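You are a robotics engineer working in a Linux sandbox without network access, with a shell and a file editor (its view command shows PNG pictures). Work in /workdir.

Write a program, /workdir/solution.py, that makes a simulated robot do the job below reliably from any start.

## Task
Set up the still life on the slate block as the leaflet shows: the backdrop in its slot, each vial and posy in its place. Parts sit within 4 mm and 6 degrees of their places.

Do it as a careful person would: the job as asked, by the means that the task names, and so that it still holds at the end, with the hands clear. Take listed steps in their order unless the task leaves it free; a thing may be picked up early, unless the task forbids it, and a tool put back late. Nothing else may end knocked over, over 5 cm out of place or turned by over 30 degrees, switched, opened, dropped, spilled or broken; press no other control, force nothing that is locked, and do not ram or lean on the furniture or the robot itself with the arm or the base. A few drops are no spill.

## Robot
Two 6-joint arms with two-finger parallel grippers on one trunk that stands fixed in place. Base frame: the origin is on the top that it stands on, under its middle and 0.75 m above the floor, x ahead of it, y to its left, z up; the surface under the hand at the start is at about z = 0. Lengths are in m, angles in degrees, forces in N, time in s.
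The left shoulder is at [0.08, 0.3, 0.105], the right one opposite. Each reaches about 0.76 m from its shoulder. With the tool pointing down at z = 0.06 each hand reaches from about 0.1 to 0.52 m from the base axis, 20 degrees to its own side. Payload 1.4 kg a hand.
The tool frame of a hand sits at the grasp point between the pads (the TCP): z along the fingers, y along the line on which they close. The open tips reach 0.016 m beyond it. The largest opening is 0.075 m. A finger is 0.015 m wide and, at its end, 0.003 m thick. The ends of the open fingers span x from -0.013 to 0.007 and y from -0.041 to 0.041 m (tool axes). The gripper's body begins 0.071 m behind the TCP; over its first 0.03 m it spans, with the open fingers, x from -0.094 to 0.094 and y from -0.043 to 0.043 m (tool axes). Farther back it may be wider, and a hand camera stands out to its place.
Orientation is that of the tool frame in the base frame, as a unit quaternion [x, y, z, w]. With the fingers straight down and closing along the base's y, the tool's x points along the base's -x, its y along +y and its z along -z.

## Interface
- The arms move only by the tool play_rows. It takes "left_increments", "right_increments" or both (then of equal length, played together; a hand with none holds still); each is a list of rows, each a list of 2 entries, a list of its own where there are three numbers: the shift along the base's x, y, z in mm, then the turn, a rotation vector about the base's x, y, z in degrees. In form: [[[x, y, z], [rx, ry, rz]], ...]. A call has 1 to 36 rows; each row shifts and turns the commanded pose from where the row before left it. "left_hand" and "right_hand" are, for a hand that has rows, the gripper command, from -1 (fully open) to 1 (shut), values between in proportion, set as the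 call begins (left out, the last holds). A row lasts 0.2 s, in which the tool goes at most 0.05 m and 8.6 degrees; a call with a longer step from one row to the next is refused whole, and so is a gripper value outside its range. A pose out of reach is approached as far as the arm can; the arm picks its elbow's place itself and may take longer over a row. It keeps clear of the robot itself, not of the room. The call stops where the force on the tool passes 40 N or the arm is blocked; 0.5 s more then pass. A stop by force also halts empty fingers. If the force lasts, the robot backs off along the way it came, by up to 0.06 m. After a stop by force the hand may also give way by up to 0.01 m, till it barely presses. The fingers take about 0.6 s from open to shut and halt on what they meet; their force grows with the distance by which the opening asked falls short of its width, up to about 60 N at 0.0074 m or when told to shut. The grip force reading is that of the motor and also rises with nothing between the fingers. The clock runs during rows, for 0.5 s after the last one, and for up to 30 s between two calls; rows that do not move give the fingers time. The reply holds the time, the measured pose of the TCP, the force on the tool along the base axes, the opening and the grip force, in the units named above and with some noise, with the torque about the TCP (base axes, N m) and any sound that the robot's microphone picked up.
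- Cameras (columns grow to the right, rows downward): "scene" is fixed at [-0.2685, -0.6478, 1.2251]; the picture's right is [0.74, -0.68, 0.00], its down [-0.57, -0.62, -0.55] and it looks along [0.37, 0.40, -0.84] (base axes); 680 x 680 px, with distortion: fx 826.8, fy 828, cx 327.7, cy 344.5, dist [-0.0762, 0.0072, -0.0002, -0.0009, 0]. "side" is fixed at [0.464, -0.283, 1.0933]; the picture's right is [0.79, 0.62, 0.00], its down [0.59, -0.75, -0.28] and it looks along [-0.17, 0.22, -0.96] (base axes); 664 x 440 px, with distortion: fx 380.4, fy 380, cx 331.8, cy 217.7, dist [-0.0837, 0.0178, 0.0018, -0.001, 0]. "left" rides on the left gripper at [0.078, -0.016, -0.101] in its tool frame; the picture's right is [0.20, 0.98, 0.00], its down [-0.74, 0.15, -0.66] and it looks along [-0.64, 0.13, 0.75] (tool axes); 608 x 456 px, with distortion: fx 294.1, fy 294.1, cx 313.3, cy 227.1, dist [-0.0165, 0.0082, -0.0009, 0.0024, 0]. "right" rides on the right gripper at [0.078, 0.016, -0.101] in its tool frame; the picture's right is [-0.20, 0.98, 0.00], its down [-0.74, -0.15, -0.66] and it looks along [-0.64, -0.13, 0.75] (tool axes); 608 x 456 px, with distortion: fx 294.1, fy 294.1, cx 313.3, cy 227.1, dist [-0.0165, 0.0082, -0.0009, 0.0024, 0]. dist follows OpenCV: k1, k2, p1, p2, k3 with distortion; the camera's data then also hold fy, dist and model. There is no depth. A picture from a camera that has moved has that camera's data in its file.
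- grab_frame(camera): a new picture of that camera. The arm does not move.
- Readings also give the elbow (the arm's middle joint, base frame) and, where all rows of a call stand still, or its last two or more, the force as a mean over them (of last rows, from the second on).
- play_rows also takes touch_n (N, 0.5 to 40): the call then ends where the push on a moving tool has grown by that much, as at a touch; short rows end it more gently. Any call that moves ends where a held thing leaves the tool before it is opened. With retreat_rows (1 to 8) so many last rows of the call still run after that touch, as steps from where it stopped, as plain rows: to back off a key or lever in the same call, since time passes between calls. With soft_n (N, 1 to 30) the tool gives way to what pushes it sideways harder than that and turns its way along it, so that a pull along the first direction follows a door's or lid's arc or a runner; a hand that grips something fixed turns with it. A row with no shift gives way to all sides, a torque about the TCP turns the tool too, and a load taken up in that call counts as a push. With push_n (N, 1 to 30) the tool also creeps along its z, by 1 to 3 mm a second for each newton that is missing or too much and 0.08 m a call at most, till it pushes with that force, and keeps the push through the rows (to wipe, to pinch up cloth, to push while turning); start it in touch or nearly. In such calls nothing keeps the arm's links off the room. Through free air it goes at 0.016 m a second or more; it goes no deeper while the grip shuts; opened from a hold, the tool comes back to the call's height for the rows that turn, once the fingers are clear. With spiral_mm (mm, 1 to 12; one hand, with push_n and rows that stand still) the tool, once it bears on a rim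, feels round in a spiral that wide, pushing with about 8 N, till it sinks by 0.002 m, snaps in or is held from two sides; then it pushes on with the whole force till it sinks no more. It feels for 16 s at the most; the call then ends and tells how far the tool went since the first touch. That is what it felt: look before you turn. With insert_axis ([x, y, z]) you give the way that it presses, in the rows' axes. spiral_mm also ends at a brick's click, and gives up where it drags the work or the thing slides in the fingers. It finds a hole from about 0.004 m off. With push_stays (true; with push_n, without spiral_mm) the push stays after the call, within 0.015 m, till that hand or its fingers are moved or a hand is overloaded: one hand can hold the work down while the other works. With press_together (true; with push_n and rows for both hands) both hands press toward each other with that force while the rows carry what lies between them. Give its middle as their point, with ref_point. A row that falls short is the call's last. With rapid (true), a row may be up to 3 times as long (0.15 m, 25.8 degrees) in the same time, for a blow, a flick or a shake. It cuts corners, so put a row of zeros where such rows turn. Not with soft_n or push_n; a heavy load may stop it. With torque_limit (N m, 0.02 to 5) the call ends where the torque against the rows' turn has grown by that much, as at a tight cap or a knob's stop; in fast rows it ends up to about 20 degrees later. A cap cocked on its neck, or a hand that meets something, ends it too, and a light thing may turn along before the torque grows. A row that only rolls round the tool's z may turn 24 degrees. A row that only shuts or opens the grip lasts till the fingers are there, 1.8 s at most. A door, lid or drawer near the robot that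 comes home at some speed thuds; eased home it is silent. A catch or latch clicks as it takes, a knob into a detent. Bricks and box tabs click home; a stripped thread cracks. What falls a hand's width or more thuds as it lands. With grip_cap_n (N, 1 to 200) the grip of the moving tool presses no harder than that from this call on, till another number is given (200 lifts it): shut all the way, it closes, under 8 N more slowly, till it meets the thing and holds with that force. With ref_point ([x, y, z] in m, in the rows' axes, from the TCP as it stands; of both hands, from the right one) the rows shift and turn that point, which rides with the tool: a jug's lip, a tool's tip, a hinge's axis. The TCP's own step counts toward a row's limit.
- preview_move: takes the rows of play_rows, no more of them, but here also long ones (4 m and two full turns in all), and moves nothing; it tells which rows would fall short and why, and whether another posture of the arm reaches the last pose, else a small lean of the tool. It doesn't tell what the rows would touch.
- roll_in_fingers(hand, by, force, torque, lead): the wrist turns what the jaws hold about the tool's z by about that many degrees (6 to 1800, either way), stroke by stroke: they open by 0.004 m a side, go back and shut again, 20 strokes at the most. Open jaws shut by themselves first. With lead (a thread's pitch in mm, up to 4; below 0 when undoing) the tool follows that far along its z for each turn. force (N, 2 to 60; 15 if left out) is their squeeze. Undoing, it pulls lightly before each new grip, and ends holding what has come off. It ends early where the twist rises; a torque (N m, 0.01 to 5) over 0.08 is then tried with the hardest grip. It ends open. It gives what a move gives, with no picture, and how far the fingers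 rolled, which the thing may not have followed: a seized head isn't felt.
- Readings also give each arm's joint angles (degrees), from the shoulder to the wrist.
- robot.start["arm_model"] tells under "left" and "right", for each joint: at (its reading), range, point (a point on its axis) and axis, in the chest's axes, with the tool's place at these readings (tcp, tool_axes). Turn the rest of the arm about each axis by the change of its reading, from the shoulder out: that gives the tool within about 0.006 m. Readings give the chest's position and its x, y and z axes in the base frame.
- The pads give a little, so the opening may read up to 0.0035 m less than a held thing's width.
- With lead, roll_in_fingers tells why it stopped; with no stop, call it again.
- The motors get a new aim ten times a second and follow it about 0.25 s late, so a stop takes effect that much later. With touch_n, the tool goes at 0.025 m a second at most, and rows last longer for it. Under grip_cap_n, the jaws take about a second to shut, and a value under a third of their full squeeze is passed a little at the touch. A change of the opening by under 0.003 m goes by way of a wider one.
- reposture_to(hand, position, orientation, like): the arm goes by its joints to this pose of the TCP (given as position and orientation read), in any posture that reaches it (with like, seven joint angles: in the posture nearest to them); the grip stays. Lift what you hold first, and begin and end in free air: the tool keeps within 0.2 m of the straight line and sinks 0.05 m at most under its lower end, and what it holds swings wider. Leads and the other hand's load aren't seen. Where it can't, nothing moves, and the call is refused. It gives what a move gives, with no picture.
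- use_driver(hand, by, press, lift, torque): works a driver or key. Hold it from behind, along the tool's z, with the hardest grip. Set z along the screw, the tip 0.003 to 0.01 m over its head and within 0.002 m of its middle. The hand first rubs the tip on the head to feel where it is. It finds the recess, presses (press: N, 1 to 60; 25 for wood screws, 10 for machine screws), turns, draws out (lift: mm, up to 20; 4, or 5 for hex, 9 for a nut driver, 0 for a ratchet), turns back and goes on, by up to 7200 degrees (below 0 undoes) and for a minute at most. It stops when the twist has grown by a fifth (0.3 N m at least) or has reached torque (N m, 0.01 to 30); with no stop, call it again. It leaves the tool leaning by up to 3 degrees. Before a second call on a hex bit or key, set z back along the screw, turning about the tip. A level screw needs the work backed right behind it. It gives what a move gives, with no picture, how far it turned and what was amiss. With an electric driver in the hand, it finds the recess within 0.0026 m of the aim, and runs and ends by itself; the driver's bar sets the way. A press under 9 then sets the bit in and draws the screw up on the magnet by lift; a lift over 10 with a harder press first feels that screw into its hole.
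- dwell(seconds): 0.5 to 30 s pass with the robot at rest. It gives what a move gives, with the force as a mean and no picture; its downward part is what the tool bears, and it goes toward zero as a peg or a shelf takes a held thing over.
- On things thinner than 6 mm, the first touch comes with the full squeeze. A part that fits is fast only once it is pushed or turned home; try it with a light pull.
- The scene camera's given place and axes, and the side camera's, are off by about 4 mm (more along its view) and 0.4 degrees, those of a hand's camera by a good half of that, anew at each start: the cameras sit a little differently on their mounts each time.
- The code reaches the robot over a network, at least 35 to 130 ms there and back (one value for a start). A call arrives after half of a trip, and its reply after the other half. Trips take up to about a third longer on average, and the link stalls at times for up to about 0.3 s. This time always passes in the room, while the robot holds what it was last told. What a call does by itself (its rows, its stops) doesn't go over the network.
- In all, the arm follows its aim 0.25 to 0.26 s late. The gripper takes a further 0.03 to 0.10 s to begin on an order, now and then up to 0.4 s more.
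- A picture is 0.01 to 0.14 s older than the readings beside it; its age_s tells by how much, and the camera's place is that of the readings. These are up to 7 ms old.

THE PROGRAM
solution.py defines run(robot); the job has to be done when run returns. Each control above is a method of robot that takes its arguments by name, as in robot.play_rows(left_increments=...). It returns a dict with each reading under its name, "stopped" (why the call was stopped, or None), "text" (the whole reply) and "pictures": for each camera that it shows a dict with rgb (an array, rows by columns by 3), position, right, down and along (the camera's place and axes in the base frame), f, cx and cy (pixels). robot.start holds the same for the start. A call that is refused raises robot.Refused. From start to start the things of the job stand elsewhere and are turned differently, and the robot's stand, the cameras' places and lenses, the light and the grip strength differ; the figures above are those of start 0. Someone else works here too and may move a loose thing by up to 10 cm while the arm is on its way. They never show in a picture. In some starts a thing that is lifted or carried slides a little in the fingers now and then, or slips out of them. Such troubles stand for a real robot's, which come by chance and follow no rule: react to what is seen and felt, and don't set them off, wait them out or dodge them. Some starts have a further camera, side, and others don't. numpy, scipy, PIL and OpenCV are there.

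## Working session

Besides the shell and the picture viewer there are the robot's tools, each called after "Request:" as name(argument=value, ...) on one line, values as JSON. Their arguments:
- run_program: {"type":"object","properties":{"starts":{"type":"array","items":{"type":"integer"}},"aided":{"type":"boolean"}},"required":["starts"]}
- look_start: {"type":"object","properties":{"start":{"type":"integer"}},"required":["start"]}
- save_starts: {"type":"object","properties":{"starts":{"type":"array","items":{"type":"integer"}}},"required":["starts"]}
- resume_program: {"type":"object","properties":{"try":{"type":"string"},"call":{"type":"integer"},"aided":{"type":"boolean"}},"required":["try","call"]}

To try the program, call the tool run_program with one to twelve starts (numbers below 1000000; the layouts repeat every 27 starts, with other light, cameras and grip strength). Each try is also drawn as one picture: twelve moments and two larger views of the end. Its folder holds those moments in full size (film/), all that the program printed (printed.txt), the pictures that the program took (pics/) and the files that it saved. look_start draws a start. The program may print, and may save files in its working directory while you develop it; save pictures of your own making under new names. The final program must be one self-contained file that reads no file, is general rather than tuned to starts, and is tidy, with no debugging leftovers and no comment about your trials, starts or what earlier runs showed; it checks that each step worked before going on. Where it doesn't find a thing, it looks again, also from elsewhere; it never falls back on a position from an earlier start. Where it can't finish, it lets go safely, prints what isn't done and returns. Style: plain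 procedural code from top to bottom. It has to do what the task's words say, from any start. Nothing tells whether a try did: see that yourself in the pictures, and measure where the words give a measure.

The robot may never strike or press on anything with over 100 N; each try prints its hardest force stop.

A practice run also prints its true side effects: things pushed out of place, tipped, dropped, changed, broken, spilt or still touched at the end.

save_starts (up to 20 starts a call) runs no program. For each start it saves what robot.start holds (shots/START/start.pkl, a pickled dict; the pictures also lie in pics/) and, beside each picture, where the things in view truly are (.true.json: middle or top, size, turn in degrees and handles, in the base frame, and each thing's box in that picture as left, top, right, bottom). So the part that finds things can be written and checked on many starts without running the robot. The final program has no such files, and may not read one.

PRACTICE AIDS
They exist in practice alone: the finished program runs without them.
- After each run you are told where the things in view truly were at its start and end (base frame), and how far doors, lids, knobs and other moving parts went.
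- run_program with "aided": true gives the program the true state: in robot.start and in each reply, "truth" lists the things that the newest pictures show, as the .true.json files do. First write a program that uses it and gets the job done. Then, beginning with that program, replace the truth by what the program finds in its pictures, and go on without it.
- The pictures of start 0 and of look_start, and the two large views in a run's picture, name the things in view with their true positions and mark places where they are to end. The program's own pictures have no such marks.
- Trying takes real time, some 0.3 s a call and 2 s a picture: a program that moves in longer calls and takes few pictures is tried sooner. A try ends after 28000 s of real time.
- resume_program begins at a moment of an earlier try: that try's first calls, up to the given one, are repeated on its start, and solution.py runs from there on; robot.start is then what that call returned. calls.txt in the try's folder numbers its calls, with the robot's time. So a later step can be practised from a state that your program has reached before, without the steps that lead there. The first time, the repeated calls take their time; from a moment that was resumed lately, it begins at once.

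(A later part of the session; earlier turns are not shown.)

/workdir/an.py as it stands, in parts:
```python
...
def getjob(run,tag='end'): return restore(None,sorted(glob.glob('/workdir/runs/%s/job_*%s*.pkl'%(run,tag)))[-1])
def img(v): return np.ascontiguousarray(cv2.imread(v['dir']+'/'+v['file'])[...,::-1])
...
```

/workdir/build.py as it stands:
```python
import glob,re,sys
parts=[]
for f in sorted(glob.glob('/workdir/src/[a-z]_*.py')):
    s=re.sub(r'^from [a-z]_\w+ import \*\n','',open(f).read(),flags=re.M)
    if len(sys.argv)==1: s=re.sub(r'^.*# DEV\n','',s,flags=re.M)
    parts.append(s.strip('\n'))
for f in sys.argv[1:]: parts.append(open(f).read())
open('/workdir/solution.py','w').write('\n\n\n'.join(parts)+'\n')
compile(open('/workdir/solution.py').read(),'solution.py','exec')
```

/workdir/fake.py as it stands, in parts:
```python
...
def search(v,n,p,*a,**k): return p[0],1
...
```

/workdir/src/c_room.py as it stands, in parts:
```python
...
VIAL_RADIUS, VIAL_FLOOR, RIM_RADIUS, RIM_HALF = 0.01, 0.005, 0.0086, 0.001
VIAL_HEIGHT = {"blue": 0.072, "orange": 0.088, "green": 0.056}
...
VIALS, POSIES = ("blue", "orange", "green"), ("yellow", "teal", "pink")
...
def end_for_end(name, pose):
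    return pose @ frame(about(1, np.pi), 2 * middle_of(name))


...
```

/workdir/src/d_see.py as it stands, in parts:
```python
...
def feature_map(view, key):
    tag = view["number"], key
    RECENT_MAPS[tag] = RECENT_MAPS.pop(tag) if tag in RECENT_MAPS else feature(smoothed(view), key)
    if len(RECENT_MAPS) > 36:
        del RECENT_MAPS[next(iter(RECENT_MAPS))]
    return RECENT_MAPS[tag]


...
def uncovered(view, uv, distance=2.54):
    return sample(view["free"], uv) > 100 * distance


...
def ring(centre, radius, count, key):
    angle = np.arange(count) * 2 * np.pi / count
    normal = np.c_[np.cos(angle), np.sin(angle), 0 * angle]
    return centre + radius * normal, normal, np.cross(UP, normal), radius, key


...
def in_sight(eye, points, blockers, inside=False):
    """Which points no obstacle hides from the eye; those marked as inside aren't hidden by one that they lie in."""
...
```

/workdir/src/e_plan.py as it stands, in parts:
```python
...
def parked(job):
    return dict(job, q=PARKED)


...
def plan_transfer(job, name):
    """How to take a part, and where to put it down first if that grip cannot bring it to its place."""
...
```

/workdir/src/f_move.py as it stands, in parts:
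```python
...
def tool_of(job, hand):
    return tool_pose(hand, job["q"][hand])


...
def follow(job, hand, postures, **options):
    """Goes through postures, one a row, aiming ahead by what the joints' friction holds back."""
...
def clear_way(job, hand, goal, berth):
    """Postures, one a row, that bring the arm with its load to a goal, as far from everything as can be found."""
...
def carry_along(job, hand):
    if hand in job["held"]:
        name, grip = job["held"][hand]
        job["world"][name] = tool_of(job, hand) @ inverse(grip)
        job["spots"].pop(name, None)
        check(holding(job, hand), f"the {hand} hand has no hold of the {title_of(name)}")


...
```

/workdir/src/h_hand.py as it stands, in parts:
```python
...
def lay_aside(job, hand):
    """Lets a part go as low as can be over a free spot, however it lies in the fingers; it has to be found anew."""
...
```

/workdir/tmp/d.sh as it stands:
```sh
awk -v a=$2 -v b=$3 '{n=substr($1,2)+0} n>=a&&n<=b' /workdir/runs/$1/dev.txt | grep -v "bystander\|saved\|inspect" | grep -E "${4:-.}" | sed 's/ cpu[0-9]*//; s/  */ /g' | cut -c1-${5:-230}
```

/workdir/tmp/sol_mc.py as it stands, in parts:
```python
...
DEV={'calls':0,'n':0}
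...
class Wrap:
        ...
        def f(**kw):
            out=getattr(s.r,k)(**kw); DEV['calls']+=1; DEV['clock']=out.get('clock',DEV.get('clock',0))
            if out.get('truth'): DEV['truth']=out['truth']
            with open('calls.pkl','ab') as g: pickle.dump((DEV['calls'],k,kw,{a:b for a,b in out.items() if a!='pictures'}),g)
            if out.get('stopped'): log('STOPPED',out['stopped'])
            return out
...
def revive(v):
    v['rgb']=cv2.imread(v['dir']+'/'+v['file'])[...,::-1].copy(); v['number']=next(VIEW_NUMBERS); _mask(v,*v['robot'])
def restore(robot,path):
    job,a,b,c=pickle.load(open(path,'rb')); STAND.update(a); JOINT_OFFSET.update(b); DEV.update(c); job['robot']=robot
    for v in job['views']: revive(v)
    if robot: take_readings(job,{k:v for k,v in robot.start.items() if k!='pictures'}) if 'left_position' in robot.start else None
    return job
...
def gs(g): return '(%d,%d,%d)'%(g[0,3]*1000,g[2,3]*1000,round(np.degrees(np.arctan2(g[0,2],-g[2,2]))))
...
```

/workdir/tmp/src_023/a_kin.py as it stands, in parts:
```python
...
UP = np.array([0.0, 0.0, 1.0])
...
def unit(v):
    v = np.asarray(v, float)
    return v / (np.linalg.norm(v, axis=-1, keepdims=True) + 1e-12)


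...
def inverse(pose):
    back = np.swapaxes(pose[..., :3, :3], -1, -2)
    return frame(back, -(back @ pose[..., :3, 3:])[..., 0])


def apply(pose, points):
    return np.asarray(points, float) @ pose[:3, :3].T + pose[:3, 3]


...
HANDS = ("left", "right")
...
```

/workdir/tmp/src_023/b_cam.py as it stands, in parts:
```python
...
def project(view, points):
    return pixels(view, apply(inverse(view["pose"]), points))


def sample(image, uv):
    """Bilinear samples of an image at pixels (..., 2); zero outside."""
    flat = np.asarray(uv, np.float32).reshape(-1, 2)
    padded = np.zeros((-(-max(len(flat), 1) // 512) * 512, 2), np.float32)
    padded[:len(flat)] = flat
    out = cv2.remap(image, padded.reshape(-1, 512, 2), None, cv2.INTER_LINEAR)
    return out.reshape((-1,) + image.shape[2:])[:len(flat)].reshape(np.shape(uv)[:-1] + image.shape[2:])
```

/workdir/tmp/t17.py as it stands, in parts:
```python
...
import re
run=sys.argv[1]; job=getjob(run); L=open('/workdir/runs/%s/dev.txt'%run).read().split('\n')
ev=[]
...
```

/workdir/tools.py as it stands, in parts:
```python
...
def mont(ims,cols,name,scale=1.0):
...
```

```bash
cd /workdir && cat > tmp/t65.py <<'E'
exec(open('/workdir/an.py').read())
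for run,name in (('023_start109','orange'),('023_start120','blue'),('023_start133','orange')):
    job=parked(getjob(run,'end'))
    for flip in (0,1):
        job['world'][name]=end_for_end(name,job['world'][name])
        t=time.time(); s,c,spot=plan_transfer(job,name); print(run,round(s,4),c.get('hand'),gs(c['grip']) if 'grip' in c else '',None if spot is None else (spot[:3,3],spot[:3,2]),'%.0fs'%(time.time()-t))
def travel(job,hand,q): print('   travel',len(clear_way(job,hand,q,.035)))
def set_fingers(*a,**k): pass
def glide(job,hand,p,*a): print('   tcp',p[:3,3],p[:3,2],'y',p[2,1].round(2))
def release(*a): pass
def withdraw(*a): pass
def log(*a): print(*a)
for run,tag in (('023_start123','604'),('023_start123','board'),('023_start123','orange'),('023_start70','teal'),('023_start70','board'),('023_start83','green'),('023_start83','pink')):
    job=getjob(run,tag); t=time.time(); lay_aside(job,next(iter(job['held']))); print('   %.1fs'%(time.time()-t),resource.getrusage(0).ru_maxrss//1024)
E
OMP_NUM_THREADS=1 python tmp/t65.py
```

```text
023_start109 -0.1759 None  None 36s
023_start109 -0.1709 None  None 36s
023_start120 0.0068 right (-6,59,70) (array([ 0.38, -0.42,  0.01]), array([-0.43, -0.9 ,  0.  ])) 1s
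023_start120 0.0051 right (5,41,-80) (array([ 0.26, -0.05,  0.01]), array([-0.12, -0.99,  0.  ])) 1s
023_start133 0.0045 right (2,60,-50) None 0s
023_start133 0.0037 right (6,56,-90) (array([ 0.36, -0.54,  0.01]), array([-0.2 ,  0.98,  0.  ])) 1s
LAY ASIDE yellow [434.63 -55.91  12.45] [-0.99  0.02  0.11]
   travel 91
   tcp [ 0.33 -0.05  0.03] [ 0.67 -0.18 -0.72] y -0.24
   2.9s 219
LAY ASIDE board [ 517.47 -288.71   50.46] [-0.06 -1.    0.06]
   travel 34
   tcp [ 0.48 -0.46  0.07] [ 0.86 -0.26 -0.45] y 0.88
   0.4s 219
LAY ASIDE orange [460.02 -76.59  15.64] [-0.85  0.49  0.16]
   travel 39
   tcp [ 0.39 -0.04  0.03] [ 0.48 -0.33 -0.81] y -0.07
   0.3s 219
LAY ASIDE teal [159.08  88.94  12.45] [0.47 0.88 0.11]
   travel 38
   tcp [0.21 0.18 0.03] [-0.19 -0.2  -0.96] y -0.08
   0.3s 220
LAY ASIDE board [359.94 -64.43  16.17] [-0.89  0.14  0.43]
   travel 18
   tcp [0.18 0.05 0.1 ] [ 0.59 -0.76 -0.27] y 0.91
   0.3s 220
LAY ASIDE green [236.31  18.87  14.64] [-0.93  0.22  0.3 ]
   travel 22
   tcp [0.19 0.03 0.03] [ 0.46 -0.03 -0.89] y 0.11
   0.4s 220
LAY ASIDE pink [ 515.23 -268.07   19.5 ] [-0.84  0.54  0.06]
   travel 28
   tcp [ 0.42 -0.21  0.03] [ 0.64 -0.31 -0.71] y 0.13
   0.4s 222
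```

```bash
cd /workdir && cat > tmp/x10.py <<'E'
# dev only: lets one vial fall in transit and treats one posy as barely held, to exercise the recovery
import re as _re
_m=_re.search(r'start(\d+)',os.getcwd()); _n=int(_m[1]) if _m else 120
_r=np.random.default_rng(_n); DROP={VIALS[_r.integers(3)]} if _n>=108 else set(); BAD={POSIES[_r.integers(3)]}
_travel=travel
def travel(job,hand,goal):
    name=job['held'].get(hand,[None])[0]
    if name in DROP:
        DROP.discard(name); P=clear_way(job,hand,goal,.035); k=max(1,int(len(P)*_r.uniform(0,1)))
        follow(job,hand,P[:k]); log('DROP',name,os.getcwd()[-12:],(tool_of(job,hand)[:3,3]*1000).round())
        set_fingers(job,hand,.034,4); set_fingers(job,hand,0.0,6)
        if len(P[k:]): follow(job,hand,P[k:])
        carry_along(job,hand)
    _travel(job,hand,goal)
_bh=barely_held
def barely_held(job,hand): return job['held'].get(hand,[None])[0] in BAD or _bh(job,hand)
_la=lay_aside
def lay_aside(job,hand): BAD.discard(job['held'][hand][0]); _la(job,hand)
E
python build.py dev.py && OMP_NUM_THREADS=1 python fake.py x 3 7 && python build.py dev.py tmp/x10.py
```

```text
The still life is set up. 1 3 clock 921 pics 269 cpu 44 plans 13 set() MB 115
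The still life is set up. 1 7 clock 912 pics 276 cpu 51 plans 13 set() MB 119
```

Request:
run_program(starts=[114,120,133,123,127,131,140,146,80], aided=true)

```text
start 114: the program ran to its end; ended at 1570 s after 737 calls; force stops 0; side effects: none; picture: runs/024_start114/film.png
truly, at the start (base frame, m): slate block middle [0.335, -0.269, 0.015], turned 39.0 degrees; backdrop board middle [0.294, 0.091, 0.116], turned -48.0 degrees; short glass vial middle [0.303, -0.097, 0.028], turned -143.0 degrees; pink dried posy middle [0.62, -0.359, 0.02], turned -28.0 degrees; medium glass vial middle [0.19, -0.048, 0.036], turned -70.0 degrees; yellow dried posy middle [0.587, -0.42, 0.02], turned -28.0 degrees; tall glass vial middle [0.238, 0.05, 0.044], turned -34.0 degrees; teal dried posy middle [0.654, -0.297, 0.02], turned -28.0 degrees; stem rest middle [0.555, -0.323, 0.007], turned -28.0 degrees; slotted block middle [0.296, 0.092, 0.013], turned -48.0 degrees; still life leaflet middle [0.512, 0.082, 0.133], turned -45.0 degrees
truly, at the end (base frame, m): slate block middle [0.335, -0.269, 0.015], turned 39.0 degrees; backdrop board middle [0.315, -0.245, 0.118], turned -141.0 degrees; short glass vial middle [0.397, -0.243, 0.036], turned -43.0 degrees; pink dried posy middle [0.397, -0.243, 0.118], turned 36.0 degrees; medium glass vial middle [0.296, -0.323, 0.044], turned -19.0 degrees; yellow dried posy middle [0.298, -0.323, 0.118], turned 45.0 degrees; tall glass vial middle [0.346, -0.283, 0.052], turned 47.0 degrees; teal dried posy middle [0.347, -0.283, 0.118], turned 69.0 degrees; slotted block middle [0.296, 0.092, 0.013], turned -48.0 degrees; still life leaflet middle [0.512, 0.082, 0.133], turned -45.0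 degrees; stem rest middle [0.554, -0.323, 0.007], turned -28.0 degrees
the right hand has no hold of the blue vial
the right hand has nearly lost its hold
to be found again: pink posy
The still life is set up.

start 120: the program ran to its end; ended at 1182 s after 576 calls; force stops 0; side effects: none; picture: runs/024_start120/film.png
truly, at the start (base frame, m): slate block middle [0.406, -0.242, 0.015], turned -137.0 degrees; backdrop board middle [0.242, 0.098, 0.116], turned -35.0 degrees; short glass vial middle [0.323, -0.063, 0.028], turned -57.0 degrees; pink dried posy middle [0.602, -0.38, 0.02], turned -37.0 degrees; medium glass vial middle [0.193, -0.151, 0.036], turned -54.0 degrees; yellow dried posy middle [0.561, -0.436, 0.02], turned -37.0 degrees; tall glass vial middle [0.138, 0.0, 0.044], turned -65.0 degrees; teal dried posy middle [0.644, -0.324, 0.02], turned -37.0 degrees; stem rest middle [0.542, -0.336, 0.007], turned -37.0 degrees; slotted block middle [0.243, 0.1, 0.013], turned -35.0 degrees; still life leaflet middle [0.562, 0.016, 0.133], turned -49.0 degrees
truly, at the end (base frame, m): slate block middle [0.406, -0.242, 0.015], turned -137.0 degrees; backdrop board middle [0.426, -0.266, 0.118], turned 43.0 degrees; short glass vial middle [0.346, -0.273, 0.036], turned -69.0 degrees; pink dried posy middle [0.346, -0.273, 0.118], turned -24.0 degrees; medium glass vial middle [0.442, -0.185, 0.044], turned -169.0 degrees; yellow dried posy middle [0.443, -0.185, 0.118], turned -41.0 degrees; tall glass vial middle [0.394, -0.229, 0.052], turned -5.0 degrees; teal dried posy middle [0.393, -0.23, 0.118], turned -48.0 degrees; slotted block middle [0.243, 0.1, 0.013], turned -35.0 degrees; stem rest middle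 [0.542, -0.336, 0.007], turned -37.0 degrees
the right hand has no hold of the blue vial
the right hand has nearly lost its hold
to be found again: pink posy
The still life is set up.

start 133: the program ran to its end; ended at 1583 s after 752 calls; force stops 0; side effects: none; picture: runs/024_start133/film.png
truly, at the start (base frame, m): slate block middle [0.381, -0.235, 0.015], turned 34.0 degrees; backdrop board middle [0.286, 0.019, 0.116], turned -35.0 degrees; short glass vial middle [0.263, -0.062, 0.028], turned 130.0 degrees; pink dried posy middle [0.552, -0.371, 0.02], turned -65.0 degrees; medium glass vial middle [0.407, -0.072, 0.036], turned -138.0 degrees; yellow dried posy middle [0.488, -0.401, 0.02], turned -65.0 degrees; tall glass vial middle [0.256, 0.161, 0.044], turned -69.0 degrees; teal dried posy middle [0.615, -0.341, 0.02], turned -65.0 degrees; slotted block middle [0.287, 0.021, 0.013], turned -35.0 degrees; still life leaflet middle [0.527, 0.076, 0.133], turned -47.0 degrees; stem rest middle [0.519, -0.303, 0.007], turned -65.0 degrees
truly, at the end (base frame, m): slate block middle [0.381, -0.235, 0.015], turned 34.0 degrees; backdrop board middle [0.363, -0.21, 0.118], turned -146.0 degrees; short glass vial middle [0.445, -0.214, 0.036], turned -135.0 degrees; pink dried posy middle [0.446, -0.215, 0.118], turned 84.0 degrees; medium glass vial middle [0.337, -0.286, 0.044], turned -14.0 degrees; yellow dried posy middle [0.338, -0.287, 0.118], turned 34.0 degrees; tall glass vial middle [0.391, -0.25, 0.052], turned -63.0 degrees; teal dried posy middle [0.392, -0.25, 0.118], turned 76.0 degrees; stem rest middle [0.519, -0.303, 0.007], turned -65.0 degrees; slotted block middle [0.287, 0.021, 0.013],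 turned -35.0 degrees; still life leaflet middle [0.527, 0.076, 0.133], turned -47.0 degrees
the right hand has no hold of the orange vial
the right hand has nearly lost its hold
to be found again: pink posy
The still life is set up.

start 123: the program ran to its end; ended at 1348 s after 651 calls; force stops 0; side effects: none; picture: runs/024_start123/film.png
truly, at the start (base frame, m): slate block middle [0.256, 0.213, 0.015], turned -154.0 degrees; backdrop board middle [0.437, 0.369, 0.117], turned -105.0 degrees; short glass vial middle [0.262, 0.464, 0.028], turned -102.0 degrees; pink dried posy middle [0.333, -0.284, 0.02], turned -93.0 degrees; medium glass vial middle [0.278, -0.017, 0.036], turned -22.0 degrees; yellow dried posy middle [0.263, -0.28, 0.02], turned -93.0 degrees; tall glass vial middle [0.257, 0.328, 0.044], turned -67.0 degrees; teal dried posy middle [0.403, -0.288, 0.02], turned -93.0 degrees; stem rest middle [0.337, -0.21, 0.007], turned -93.0 degrees; slotted block middle [0.444, 0.369, 0.014], turned -105.0 degrees; still life leaflet middle [0.628, 0.044, 0.133], turned -89.0 degrees
truly, at the end (base frame, m): slate block middle [0.256, 0.213, 0.015], turned -154.0 degrees; backdrop board middle [0.269, 0.184, 0.118], turned -154.0 degrees; short glass vial middle [0.19, 0.201, 0.036], turned -130.0 degrees; pink dried posy middle [0.191, 0.201, 0.118], turned 26.0 degrees; medium glass vial middle [0.307, 0.257, 0.044], turned -66.0 degrees; yellow dried posy middle [0.306, 0.256, 0.118], turned -64.0 degrees; tall glass vial middle [0.249, 0.229, 0.052], turned -66.0 degrees; teal dried posy middle [0.25, 0.228, 0.118], turned -58.0 degrees; stem rest middle [0.337, -0.21, 0.007], turned -93.0 degrees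; slotted block middle [0.459, 0.358, 0.013], turned -121.0 degrees
the left hand has no hold of the blue vial
the right hand has nearly lost its hold
to be found again: pink posy
the teal posy doesn't come to rest on its seat
The still life is set up.

start 127: the program ran to its end; ended at 705 s after 282 calls; force stops 0; side effects: none; picture: runs/024_start127/film.png
truly, at the start (base frame, m): slate block middle [0.275, -0.107, 0.015], turned 133.0 degrees; backdrop board middle [0.472, 0.219, 0.116], turned -82.0 degrees; short glass vial middle [0.347, 0.139, 0.028], turned 126.0 degrees; pink dried posy middle [0.366, -0.387, 0.02], turned -105.0 degrees; medium glass vial middle [0.602, 0.157, 0.036], turned -163.0 degrees; yellow dried posy middle [0.299, -0.369, 0.02], turned -105.0 degrees; tall glass vial middle [0.352, 0.241, 0.044], turned -77.0 degrees; teal dried posy middle [0.434, -0.405, 0.02], turned -105.0 degrees; stem rest middle [0.386, -0.314, 0.007], turned -105.0 degrees; slotted block middle [0.474, 0.219, 0.013], turned -82.0 degrees; still life leaflet middle [0.611, -0.134, 0.133], turned -93.0 degrees
truly, at the end (base frame, m): slate block middle [0.275, -0.107, 0.015], turned 133.0 degrees; backdrop board middle [0.252, -0.127, 0.118], turned -47.0 degrees; short glass vial middle [0.244, -0.047, 0.036], turned -47.0 degrees; pink dried posy middle [0.366, -0.387, 0.02], turned -105.0 degrees; medium glass vial middle [0.333, -0.142, 0.044], turned 73.0 degrees; yellow dried posy middle [0.299, -0.369, 0.02], turned -105.0 degrees; tall glass vial middle [0.415, 0.21, 0.025], turned -104.0 degrees; teal dried posy middle [0.434, -0.405, 0.02], turned -105.0 degrees; stem rest middle [0.386, -0.314,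 0.007], turned -105.0 degrees; slotted block middle [0.473, 0.219, 0.013], turned -82.0 degrees; still life leaflet middle [0.611, -0.134, 0.133], turned -93.0 degrees
the left hand has no hold of the orange vial
no grip brings the orange vial to its place
no grip brings the orange vial to its place
no grip brings the orange vial to its place
no grip brings the orange vial to its place
no grip brings the orange vial to its place
no grip brings the orange vial to its place
no grip brings the orange vial to its place
no grip brings the orange vial to its place
no grip brings the orange vial to its place
no grip brings the orange vial to its place
no grip brings the orange vial to its place
Not in its place: orange vial, yellow posy, teal posy, pink posy

start 131: the program ran to its end; ended at 1232 s after 638 calls; force stops 0; side effects: none; picture: runs/024_start131/film.png
truly, at the start (base frame, m): slate block middle [0.267, -0.055, 0.015], turned 5.0 degrees; backdrop board middle [0.493, 0.079, 0.116], turned -64.0 degrees; short glass vial middle [0.365, 0.127, 0.028], turned 52.0 degrees; pink dried posy middle [0.327, -0.432, 0.02], turned -69.0 degrees; medium glass vial middle [0.341, -0.152, 0.036], turned -113.0 degrees; yellow dried posy middle [0.261, -0.457, 0.02], turned -69.0 degrees; tall glass vial middle [0.285, 0.186, 0.044], turned -84.0 degrees; teal dried posy middle [0.392, -0.407, 0.02], turned -69.0 degrees; stem rest middle [0.3, -0.362, 0.007], turned -69.0 degrees; slotted block middle [0.494, 0.08, 0.013], turned -64.0 degrees; clear pane middle [0.276, 0.663, 0.095], turned -90.0 degrees; slotted block middle [0.277, 0.663, 0.013], turned -90.0 degrees; still life leaflet middle [0.622, -0.25, 0.133], turned -87.0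 degrees
truly, at the end (base frame, m): slate block middle [0.267, -0.055, 0.015], turned 5.0 degrees; backdrop board middle [0.264, -0.024, 0.118], turned 5.0 degrees; short glass vial middle [0.333, -0.067, 0.036], turned 154.0 degrees; pink dried posy middle [0.334, -0.067, 0.118], turned 59.0 degrees; medium glass vial middle [0.204, -0.078, 0.044], turned -120.0 degrees; yellow dried posy middle [0.204, -0.079, 0.118], turned 89.0 degrees; tall glass vial middle [0.269, -0.073, 0.052], turned -2.0 degrees; teal dried posy middle [0.268, -0.074, 0.118], turned 95.0 degrees; stem rest middle [0.3, -0.362, 0.007], turned -69.0 degrees; still life leaflet middle [0.622, -0.25, 0.133], turned -88.0 degrees; clear pane middle [0.276, 0.663, 0.095], turned -90.0 degrees; slotted block middle [0.493, 0.08, 0.013], turned -64.0 degrees
the right hand has no hold of the orange vial
the right hand has nearly lost its hold
to be found again: teal posy
The still life is set up.

start 140: the program ran to its end; ended at 2867 s after 1225 calls; force stops 0; side effects: none; picture: runs/024_start140/film.png
truly, at the start (base frame, m): slate block middle [0.306, -0.131, 0.015], turned -18.0 degrees; backdrop board middle [0.186, 0.076, 0.116], turned -37.0 degrees; short glass vial middle [0.332, 0.146, 0.028], turned -71.0 degrees; pink dried posy middle [0.411, -0.429, 0.02], turned -44.0 degrees; medium glass vial middle [0.479, -0.195, 0.036], turned -5.0 degrees; yellow dried posy middle [0.362, -0.479, 0.02], turned -44.0 degrees; tall glass vial middle [0.132, -0.011, 0.044], turned -33.0 degrees; teal dried posy middle [0.46, -0.379, 0.02], turned -44.0 degrees; stem rest middle [0.357, -0.377, 0.007], turned -44.0 degrees; slotted block middle [0.187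, 0.078, 0.013], turned -37.0 degrees; still life leaflet middle [0.541, 0.001, 0.133], turned -45.0 degrees
truly, at the end (base frame, m): slate block middle [0.306, -0.131, 0.015], turned -18.0 degrees; backdrop board middle [0.315, -0.101, 0.118], turned -18.0 degrees; short glass vial middle [0.362, -0.169, 0.036], turned 13.0 degrees; pink dried posy middle [0.361, -0.169, 0.118], turned 42.0 degrees; medium glass vial middle [0.238, -0.127, 0.044], turned -6.0 degrees; yellow dried posy middle [0.24, -0.128, 0.118], turned 69.0 degrees; tall glass vial middle [0.3, -0.149, 0.052], turned 39.0 degrees; teal dried posy middle [0.502, -0.39, 0.015], turned -110.0 degrees; stem rest middle [0.357, -0.377, 0.007], turned -44.0 degrees; slotted block middle [0.187, 0.078, 0.013], turned -37.0 degrees; still life leaflet middle [0.541, 0.001, 0.133], turned -45.0 degrees
the right hand has no hold of the orange vial
the orange vial doesn't come to rest on its seat
no longer seen where it was: teal posy
the right hand has nearly lost its hold
to be found again: pink posy
the teal posy doesn't go into its place
the teal posy doesn't go into its place
the teal posy doesn't go into its place
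the teal posy doesn't go into its place
the teal posy doesn't go into its place
the teal posy doesn't go into its place
the teal posy doesn't go into its place
the teal posy doesn't go into its place
the teal posy doesn't go into its place
the teal posy doesn't go into its place
the teal posy doesn't go into its place
Not in its place: teal posy

start 146: the program ran to its end; ended at 2662 s after 1183 calls; force stops 0; side effects: none; picture: runs/024_start146/film.png
truly, at the start (base frame, m): slate block middle [0.329, -0.171, 0.015], turned -90.0 degrees; backdrop board middle [0.469, 0.136, 0.116], turned -109.0 degrees; short glass vial middle [0.486, -0.266, 0.028], turned -106.0 degrees; pink dried posy middle [0.392, -0.446, 0.02], turned -107.0 degrees; medium glass vial middle [0.321, 0.224, 0.036], turned -42.0 degrees; yellow dried posy middle [0.325, -0.425, 0.02], turned -107.0 degrees; tall glass vial middle [0.369, 0.146, 0.044], turned -90.0 degrees; teal dried posy middle [0.459, -0.467, 0.02], turned -107.0 degrees; slotted block middle [0.471, 0.135, 0.013], turned -109.0 degrees; stem rest middle [0.415, -0.374, 0.007], turned -107.0 degrees; clear pane middle [0.276, 0.663, 0.095], turned -90.0 degrees; slotted block middle [0.277, 0.663, 0.013], turned -90.0 degrees
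truly, at the end (base frame, m): slate block middle [0.329, -0.171, 0.015], turned -90.0 degrees; backdrop board middle [0.361, -0.172, 0.118], turned -90.0 degrees; short glass vial middle [0.311, -0.236, 0.036], turned 30.0 degrees; pink dried posy middle [0.263, 0.085, 0.015], turned -16.0 degrees; medium glass vial middle [0.312, -0.106, 0.044], turned 63.0 degrees; yellow dried posy middle [0.312, -0.105, 0.118], turned -24.0 degrees; tall glass vial middle [0.311, -0.171, 0.052], turned -145.0 degrees; teal dried posy middle [0.312, -0.17, 0.118], turned 78.0 degrees; stem rest middle [0.415, -0.374, 0.007], turned -107.0 degrees; slotted block middle [0.469, 0.136, 0.013], turned -109.0 degrees; clear pane middle [0.276, 0.663, 0.095], turned -90.0 degrees; still life leaflet middle [0.63, -0.183, 0.133], turned -90.0 degrees
the right hand has no hold of the green vial
no longer seen where it was: pink posy
the right hand has nearly lost its hold
the right hand has no hold of the pink posy
the right hand has nearly lost its hold
to be found again: pink posy
the pink posy doesn't go into its place
the pink posy doesn't go into its place
the pink posy doesn't go into its place
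the pink posy doesn't go into its place
the pink posy doesn't go into its place
the pink posy doesn't go into its place
the pink posy doesn't go into its place
Not in its place: pink posy

start 80: the program ran to its end; ended at 2314 s after 1031 calls; force stops 0; side effects: none; picture: runs/024_start80/film.png
truly, at the start (base frame, m): slate block middle [0.299, 0.196, 0.015], turned 158.0 degrees; backdrop board middle [0.459, 0.428, 0.116], turned -68.0 degrees; short glass vial middle [0.306, 0.364, 0.028], turned 10.0 degrees; pink dried posy middle [0.431, -0.193, 0.02], turned -122.0 degrees; medium glass vial middle [0.448, 0.298, 0.036], turned -115.0 degrees; yellow dried posy middle [0.371, -0.156, 0.02], turned -122.0 degrees; tall glass vial middle [0.381, 0.432, 0.044], turned -93.0 degrees; teal dried posy middle [0.49, -0.23, 0.02], turned -122.0 degrees; stem rest middle [0.47, -0.129, 0.007], turned -122.0 degrees; slotted block middle [0.462, 0.429, 0.013], turned -68.0 degrees; clear pane middle [0.276, 0.963, 0.095], turned -90.0 degrees; slotted block middle [0.277, 0.963, 0.013], turned -90.0 degrees
truly, at the end (base frame, m): slate block middle [0.299, 0.196, 0.015], turned 158.0 degrees; backdrop board middle [0.287, 0.168, 0.118], turned -22.0 degrees; short glass vial middle [0.245, 0.237, 0.036], turned -43.0 degrees; pink dried posy middle [0.246, 0.236, 0.118], turned -147.0 degrees; medium glass vial middle [0.366, 0.19, 0.044], turned 90.0 degrees; yellow dried posy middle [0.367, 0.19, 0.118], turned -81.0 degrees; tall glass vial middle [0.306, 0.213, 0.052], turned -157.0 degrees; teal dried posy middle [0.304, 0.213, 0.118], turned -58.0 degrees; slotted block middle [0.483, 0.439, 0.013], turned -50.0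 degrees; stem rest middle [0.47, -0.129, 0.007], turned -122.0 degrees; still life leaflet middle [0.632, 0.207, 0.133], turned -92.0 degrees
the right hand has nearly lost its hold
to be found again: pink posy
the right hand doesn't get to the pink posy
the left hand has no hold of the pink posy
the pink posy doesn't come to rest on its seat
The still life is set up.
```

```bash
cd /workdir; for r in 114 120 133 123 127 131 140 146; do echo "== $r"; sh tmp/d.sh 024_start$r 0 2000 "ENDS|DROP|FOUND|LAY|confirmed (blue|green|orange)|END |BUG" 250 | cut -c1-330| head -24; done
```

```text
== 114
[154 358s] DROP blue 024_start114 [281. -28. 124.]
[162 369s] FOUND blue [303.16 -27.19 8.89] [ 0.95 0.32 -0. ] true err [-1. -0.1 -1.2] tilt 90.1/90
[171 387s] ENDS blue 4.286053486929202 [('right', 0, np.float64(-4.3)), ('scene', 0, 0), ('side', 0, 0)]
[175 393s] ENDS blue 3.5524975205455473 [('right', 0, np.float64(0.7)), ('scene', 0, 0), ('side', 0, 0)]
[179 398s] ENDS blue 7.531793297662576 [('right', 0, np.float64(-4.0)), ('scene', 0, 0), ('side', 0, 0)]
[183 402s] ENDS blue 8.172832776531285 [('right', 0, np.float64(-0.6)), ('scene', 0, 0), ('side', 0, 0)]
[187 407s] ENDS blue 16.43455019871839 [('right', 0, np.float64(-8.3)), ('scene', 0, 0), ('side', 0, 0)]
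[187 407s] confirmed blue true err [-0.9 -0. -0.9] tilt 90.6/90
[304 649s] ENDS blue 10.142299263307153 [('right', np.float64(10.1), 0), ('scene', 0, 0), ('side', 0, 0)]
[308 653s] ENDS blue 20.49654290130321 [('right', np.float64(10.4), 0), ('scene', 0, 0), ('side', 0, 0)]
[308 653s] confirmed blue true err [-2.3 1.3 -0.8] tilt 89.8/90
[377 787s] LAY ASIDE pink [ 225.98 -196.26 14.91] [0.04 0.99 0.09]
[389 813s] FOUND pink [ 239.77 -196.92 5.95] [-0.13 0.99 0.09] true err [-0.7 0.1 0. ] tilt 85.1/85
[737 1570s] END ('board', '[-0.4 0.2 0. ] tilt 0') ('blue', '[0.7 0.6 0. ] tilt 0') ('orange', '[-0.3 0.2 0. ] tilt 0') ('green', '[-0.5 -0.8 -0. ] tilt 0') ('yellow', '[ 2.3 -0.7 0. ] tilt 0') ('teal', '[ 0.5 -0.4 0. ] tilt 0') ('pink', '[-0.5 -0.8 
== 120
[145 342s] DROP blue 024_start120 [ 203. -152. 94.]
[154 360s] FOUND blue [ 211.21 -153.31 0.02] [-0. 0. 1.] true err [ 1.2 -0.3 0. ] tilt 0.0/0
[159 372s] confirmed blue true err [ 1.2 -0.2 0. ] tilt 0.0/0
[493 1025s] LAY ASIDE pink [ 239.8 -186.76 12.46] [0.55 0.83 0.11]
[504 1046s] FOUND pink [ 237.17 -184.37 8.74] [0.56 0.83 0.06] true err [ 0.1 -0.9 0.4] tilt 86.4/85
[576 1182s] END ('board', '[1.7 0.2 0. ] tilt 0') ('blue', '[-0.2 0.9 0. ] tilt 0') ('orange', '[-0.1 0.3 0. ] tilt 0') ('green', '[ 0. -0.2 -0. ] tilt 0') ('yellow', '[-0.9 1.5 0. ] tilt 0') ('teal', '[1.3 0.4 0. ] tilt 0') ('pink', '[ 0. -0.2 0. ] 
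== 133
[287 644s] DROP orange 024_start133 [ 449. -142. 380.]
[295 655s] FOUND orange [ 594. -187.37 10.2 ] [-0.73 0.68 -0. ] true err [-1.4 2.8 0.2] tilt 90.0/90
[305 672s] ENDS orange -0.6639185435188133 [('left', np.float64(-1.8), 0), ('scene', np.float64(1.1), 0), ('side', 0, 0)]
[309 676s] ENDS orange -11.677259666698262 [('left', np.float64(-10.9), 0), ('scene', np.float64(-0.1), 0), ('side', 0, 0)]
[313 680s] ENDS orange 6.840534421437759 [('left', 0, np.float64(-6.4)), ('scene', 0, np.float64(-0.4)), ('side', 0, 0)]
[317 685s] ENDS orange 15.415872345051573 [('left', 0, np.float64(-8.6)), ('scene', 0, 0), ('side', 0, 0)]
[317 685s] confirmed orange true err [ 0.5 -2.4 -0.8] tilt 90.1/90
[356 760s] ENDS orange 8.53920909222081 [('right', 0, np.float64(-8.5)), ('scene', 0, 0), ('side', 0, 0)]
[360 764s] ENDS orange 12.266789463237272 [('right', 0, np.float64(-3.7)), ('scene', 0, 0), ('side', 0, 0)]
[360 764s] confirmed orange true err [-0.5 -0.8 -0.7] tilt 90.5/90
[454 934s] LAY ASIDE pink [ 188.47 -426.21 17.4 ] [ 0.98 -0.21 0.07]
[465 958s] FOUND pink [ 191.35 -426.67 6.31] [ 0.97 -0.21 0.08] true err [ 1.7 -1.3 -0.6] tilt 85.6/85
[752 1582s] END ('board', '[-0.9 -0.2 0. ] tilt 0') ('blue', '[0. 0.3 0. ] tilt 0') ('orange', '[-0.1 -0. 0. ] tilt 0') ('green', '[-0.2 -0.4 -0. ] tilt 0') ('yellow', '[ 0.3 -1.1 0. ] tilt 0') ('teal', '[ 0.7 -0.6 0. ] tilt 0') ('pink', '[ 0.1 -1.8 
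== 123
[137 335s] DROP blue 024_start123 [278. -18. 96.]
[163 382s] FOUND blue [277.71 -25.55 0.06] [-0. 0. 1.] true err [-0.9 2.3 0.1] tilt 0.0/0
[167 382s] confirmed blue true err [-1.2 1.3 0.1] tilt 0.1/0
[319 664s] LAY ASIDE pink [357.96 99.65 12.38] [ 0.42 -0.9 0.12]
[330 687s] FOUND pink [358.96 98.16 4.46] [ 0.42 -0.9 0.09] true err [-1.4 -0.7 -1.2] tilt 84.9/85
[651 1348s] END ('board', '[1. 0.8 0. ] tilt 0') ('blue', '[-0.1 0.8 0. ] tilt 0') ('orange', '[-0.7 0.6 0. ] tilt 0') ('green', '[-0.4 -0.1 -0. ] tilt 0') ('yellow', '[1.2 1.3 0. ] tilt 0') ('teal', '[-1.2 1.9 0. ] tilt 0') ('pink', '[-1.3 0.3 0. ] 
== 127
[197 423s] DROP orange 024_start127 [369. 212. 116.]
[212 443s] FOUND orange [373.77 218.11 10.85] [ 0.98 -0.18 0.01] true err [ -1.6 -1.7 -13.6] tilt 89.3/68
[219 450s] ENDS orange 1.4661681298468718 [('left', 0, np.float64(-1.5)), ('scene', 0, 0), ('side', 0, 0)]
[223 453s] ENDS orange 3.596524485804176 [('left', 0, np.float64(-2.1)), ('scene', 0, 0), ('side', 0, 0)]
[227 458s] ENDS orange 3.6477123036907346 [('left', 0, np.float64(-0.1)), ('scene', 0, 0), ('side', 0, 0)]
[231 461s] ENDS orange 4.9218992410225395 [('left', 0, np.float64(-1.3)), ('scene', 0, 0), ('side', 0, 0)]
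[235 466s] ENDS orange 11.70667922044882 [('left', 0, np.float64(-6.8)), ('scene', 0, 0), ('side', 0, 0)]
[235 466s] confirmed orange true err [ -1.6 -2.3 -10.7] tilt 86.1/68
[282 705s] END ('board', '[ 1.1 -0.5 0. ] tilt 0') ('blue', '[-0.2 -0.5 0. ] tilt 0') ('orange', '[ 136.4 -300.6 -27. ] tilt 68') ('green', '[ 0. -0.2 -0. ] tilt 0') ('yellow', '[-143. 179.1 -98. ] tilt 90') ('teal', '[-326.4 105. -98. ] tilt 90') ('
== 131
[198 419s] DROP orange 024_start131 [349. 49. 407.]
[213 438s] FOUND orange [ 466.81 -147.76 9.71] [-0.13 0.99 0. ] true err [-1.5 0.3 -0.2] tilt 89.9/90
[220 447s] ENDS orange 1.9166881086601202 [('right', 0, np.float64(-1.8)), ('scene', np.float64(0.1), 0), ('side', 0, 0)]
[224 451s] ENDS orange -0.6233448349629849 [('right', 0, np.float64(2.8)), ('scene', np.float64(0.2), 0), ('side', 0, 0)]
[228 456s] ENDS orange -0.17468637556293853 [('right', 0, np.float64(0.1)), ('scene', np.float64(0.5), 0), ('side', 0, 0)]
[232 460s] ENDS orange -0.1820097424130417 [('right', 0, np.float64(0.3)), ('scene', np.float64(0.3), 0), ('side', 0, 0)]
[236 464s] ENDS orange -0.11514103946108445 [('right', 0, np.float64(0.5)), ('scene', np.float64(0.6), 0), ('side', 0, 0)]
[236 464s] confirmed orange true err [-1. 0.6 -0.1] tilt 90.1/90
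[306 590s] ENDS orange 3.988119034137776 [('right', 0, np.float64(-4.0)), ('scene', 0, 0), ('side', 0, 0)]
[310 594s] ENDS orange 9.203258346104729 [('right', 0, np.float64(-5.2)), ('scene', 0, 0), ('side', 0, 0)]
[314 598s] ENDS orange 12.008903094951236 [('right', 0, np.float64(-2.8)), ('scene', 0, 0), ('side', 0, 0)]
[314 598s] confirmed orange true err [-0.6 0.2 0.2] tilt 90.4/90
[428 820s] LAY ASIDE teal [ 236.15 -187.34 23.63] [ 0.97 -0.24 0.03]
[439 843s] FOUND teal [ 233.18 -187.49 5.29] [ 0.97 -0.24 0.08] true err [-1.2 -0.4 -1. ] tilt 85.3/85
[638 1232s] END ('board', '[-0.3 0.1 0. ] tilt 0') ('blue', '[0.2 0.6 0. ] tilt 0') ('orange', '[ 0.4 -0.1 0. ] tilt 0') ('green', '[-0.3 0.3 -0. ] tilt 0') ('yellow', '[ 0.1 -0.4 0. ] tilt 0') ('teal', '[-0.7 -1. 0. ] tilt 0') ('pink', '[0.7 0.2 0. 
== 140
[190 414s] DROP orange 024_start140 [303. -94. 495.]
[216 462s] FOUND orange [415.43 -27.51 9.14] [-0.98 0.19 0. ] true err [-1.8 -0.1 -0.7] tilt 89.8/90
[224 470s] ENDS orange 1.2865228768238866 [('left', np.float64(1.3), 0), ('scene', 0, 0), ('side', 0, 0)]
[228 474s] ENDS orange 2.3896054372429285 [('left', np.float64(-0.3), 0), ('scene', np.float64(1.4), 0), ('side', 0, 0)]
[232 478s] ENDS orange 2.4510194237899263 [('left', np.float64(0.1), 0), ('scene', 0, 0), ('side', 0, 0)]
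[236 482s] ENDS orange 5.350368140968548 [('left', np.float64(2.9), 0), ('scene', 0, 0), ('side', 0, 0)]
[240 486s] ENDS orange 5.858344556814883 [('left', np.float64(-1.0), 0), ('scene', np.float64(1.5), 0), ('side', 0, 0)]
[240 486s] confirmed orange true err [-1.1 0. -0.9] tilt 89.8/90
[496 966s] FOUND teal [ 436.21 -317.12 14.43] [ 0.84 -0.54 0.03] true err [-0.3 2.7 2.6] tilt 88.3/85
[570 1110s] LAY ASIDE pink [ 343.05 -532.73 12.3 ] [0.86 0.48 0.14]
[581 1133s] FOUND pink [ 335.32 -535.08 7.57] [0.88 0.48 0.07] true err [ 0.7 1. -0.5] tilt 86.2/85
[1217 2836s] LAY ASIDE teal [ 533.88 -289.31 12.47] [-0.34 -0.94 0.11]
[1225 2867s] END ('board', '[-0.7 0.3 0. ] tilt 0') ('blue', '[-0.9 0.8 0. ] tilt 0') ('orange', '[-0.1 -1. 0. ] tilt 180') ('green', '[ 0. -0.8 -0. ] tilt 0') ('yellow', '[1.3 0.5 0. ] tilt 0') ('teal', '[ 266.4 -167.8 -103. ] tilt 85') ('pink', '[-
== 146
[249 536s] DROP green 024_start146 [ 287. -452. 362.]
[262 553s] FOUND pink [ 435.46 -362.15 21.11] [-0.26 -0.96 -0.01] true err [ 3.6 2.5 -0.5] tilt 90.3/90
[279 589s] FOUND green [ 344.6 -436.22 10. ] [ 0.47 -0.88 0. ] true err [0.8 2.4 0.1] tilt 89.7/90
[295 612s] ENDS green -12.989629098649013 [('right', 0, np.float64(13.0)), ('scene', 0, 0), ('side', 0, 0)]
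[299 616s] ENDS green 1.2483472075641218 [('right', 0, 0), ('scene', np.float64(1.2), 0), ('side', 0, 0)]
[303 620s] ENDS green 1.3886742781555597 [('right', 0, 0), ('scene', np.float64(0.1), 0), ('side', 0, 0)]
[307 624s] ENDS green 7.381232307449661 [('right', np.float64(6.0), 0), ('scene', 0, 0), ('side', 0, 0)]
[311 628s] ENDS green 6.622297452559956 [('right', 0, 0), ('scene', np.float64(-0.8), 0), ('side', 0, 0)]
[311 628s] confirmed green true err [-1.4 1.6 0.6] tilt 90.0/90
[387 773s] ENDS green -3.548271349676442 [('right', 0, np.float64(3.5)), ('scene', 0, 0), ('side', 0, 0)]
[391 782s] ENDS green 12.619630444479599 [('right', np.float64(16.2), 0), ('scene', 0, 0), ('side', 0, 0)]
[391 782s] confirmed green true err [-0.4 -4.5 0.4] tilt 90.5/90
[429 842s] ENDS green -3.4739622780641373 [('left', 0, np.float64(3.5)), ('scene', 0, 0), ('side', 0, 0)]
[433 847s] ENDS green -0.24889367003365281 [('left', 0, np.float64(-3.2)), ('scene', 0, 0), ('side', 0, 0)]
[437 851s] ENDS green -4.616942226701154 [('left', 0, np.float64(4.4)), ('scene', 0, 0), ('side', 0, 0)]
[441 856s] ENDS green -7.816786207228093 [('left', 0, np.float64(3.2)), ('scene', 0, 0), ('side', 0, 0)]
[445 860s] ENDS green 0.03363770456268318 [('left', np.float64(0.0), 0), ('scene', 0, 0), ('side', 0, 0)]
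[445 860s] confirmed green true err [-1.1 -3.6 0.4] tilt 89.2/90
[602 1216s] FOUND pink [497.06 36.8 4.69] [-0.37 -0.93 0.08] true err [-1.2 -0.6 -1.6] tilt 85.2/85
[645 1311s] LAY ASIDE pink [ 422.41 -487.13 12.55] [-0.95 0.3 0.11]
[657 1338s] FOUND pink [ 423.15 -487.31 3.43] [-0.95 0.3 0.1 ] true err [ 0.3 2. -1.5] tilt 84.5/85
[1175 2630s] LAY ASIDE pink [283.96 179.98 15.89] [-0.28 -0.95 0.08]
[1183 2662s] END ('board', '[1. 1. 0.] tilt 0') ('blue', '[-0. 1. 0.] tilt 0') ('orange', '[ 0. -0. 0.] tilt 0') ('green', '[-0. -0. -0.] tilt 180') ('yellow', '[-1. 1. 0.] tilt 0') ('teal', '[-1. 1. 0.] tilt 0') ('pink', '[-321. -48. -103.] tilt 85'
```

```bash
cd /workdir && cat > tmp/t66.py <<'E'
exec(open('/workdir/an.py').read())
import re
def ridge(view,name,pose,blockers):
    top,eye=VIAL_HEIGHT[name]*UP,view['pose'][:3,3]
    offset=apply(inverse(pose),eye)-top; u=unit(offset)
    size=RIM_RADIUS*view['f'][0]*u[2]/np.linalg.norm(offset)
    points,normal=ring(top,RIM_RADIUS,36,'')[:2]
    arc=points[normal@unit(u*[1,1,0])>.6]
    points=apply(pose,arc+np.arange(-.009,.0091,.0005)[:,None,None]*unit(UP-u[2]*u))
    uv=project(view,points)
    if size<2 or not (uncovered(view,uv,np.linalg.norm(offset))&in_sight(eye,points,blockers)).all(): return None
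    L=np.median(sample(feature_map(view,'light'),uv),1)
    return size,u[2],max(L[k]-max(L[k-8:k].min(),L[k:k+9].min()) for k in range(8,len(L)-8))
def crop(v,name,pose,size=150,text=''):
    P=apply(pose,[[0,0,VIAL_HEIGHT[name]]]); c=project(v,P)[0]; im=img(v); r=max(.02*v['f'][0]/np.linalg.norm(P-v['pose'][:3,3]),8); k=size/2/r
    A=np.array([[k,0,size/2-k*c[0]],[0,k,size/2-k*c[1]]]); out=cv2.warpAffine(im,A,(size,size),flags=cv2.INTER_CUBIC)
    cv2.putText(out,text,(2,12),0,.4,(255,0,0),1); return out
ims=[]
for r in (114,133,131,140,146):
    run='024_start%d'%r; E=[(int(m[1]),m[2]) for m in re.finditer(r'\[(\d+) .*ENDS (\w+)',open('/workdir/runs/%s/dev.txt'%run).read())]
    job=restore(None,glob.glob('/workdir/runs/%s/job_*_end.pkl'%run)[0]); n=0; seen=set()
    for c,name in E:
        F=[(abs(w['call']-c),f['pose']) for a,w,f in job['log'] if a==name and f.get('verdict')==1 and abs(w['call']-c)<4]
        if not F: continue
        for v in DEV['views']:
            if c-3<v['call']<=c and (v['name'] in HANDS or (v['name'],c//30) not in seen):
                seen.add((v['name'],c//30)); revive(v); P=min(F,key=lambda x:x[0])[1]
                for pose in (P,end_for_end(name,P)):
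                    x=ridge(v,name,pose,[])
                    if x: ims.append(crop(v,name,pose,text='%d %.0f c%.2f R%.1f'%(r,*x)))
mont(ims,10,'ov.png')
E
OMP_NUM_THREADS=1 python tmp/t66.py
```

```text
(no output)
```

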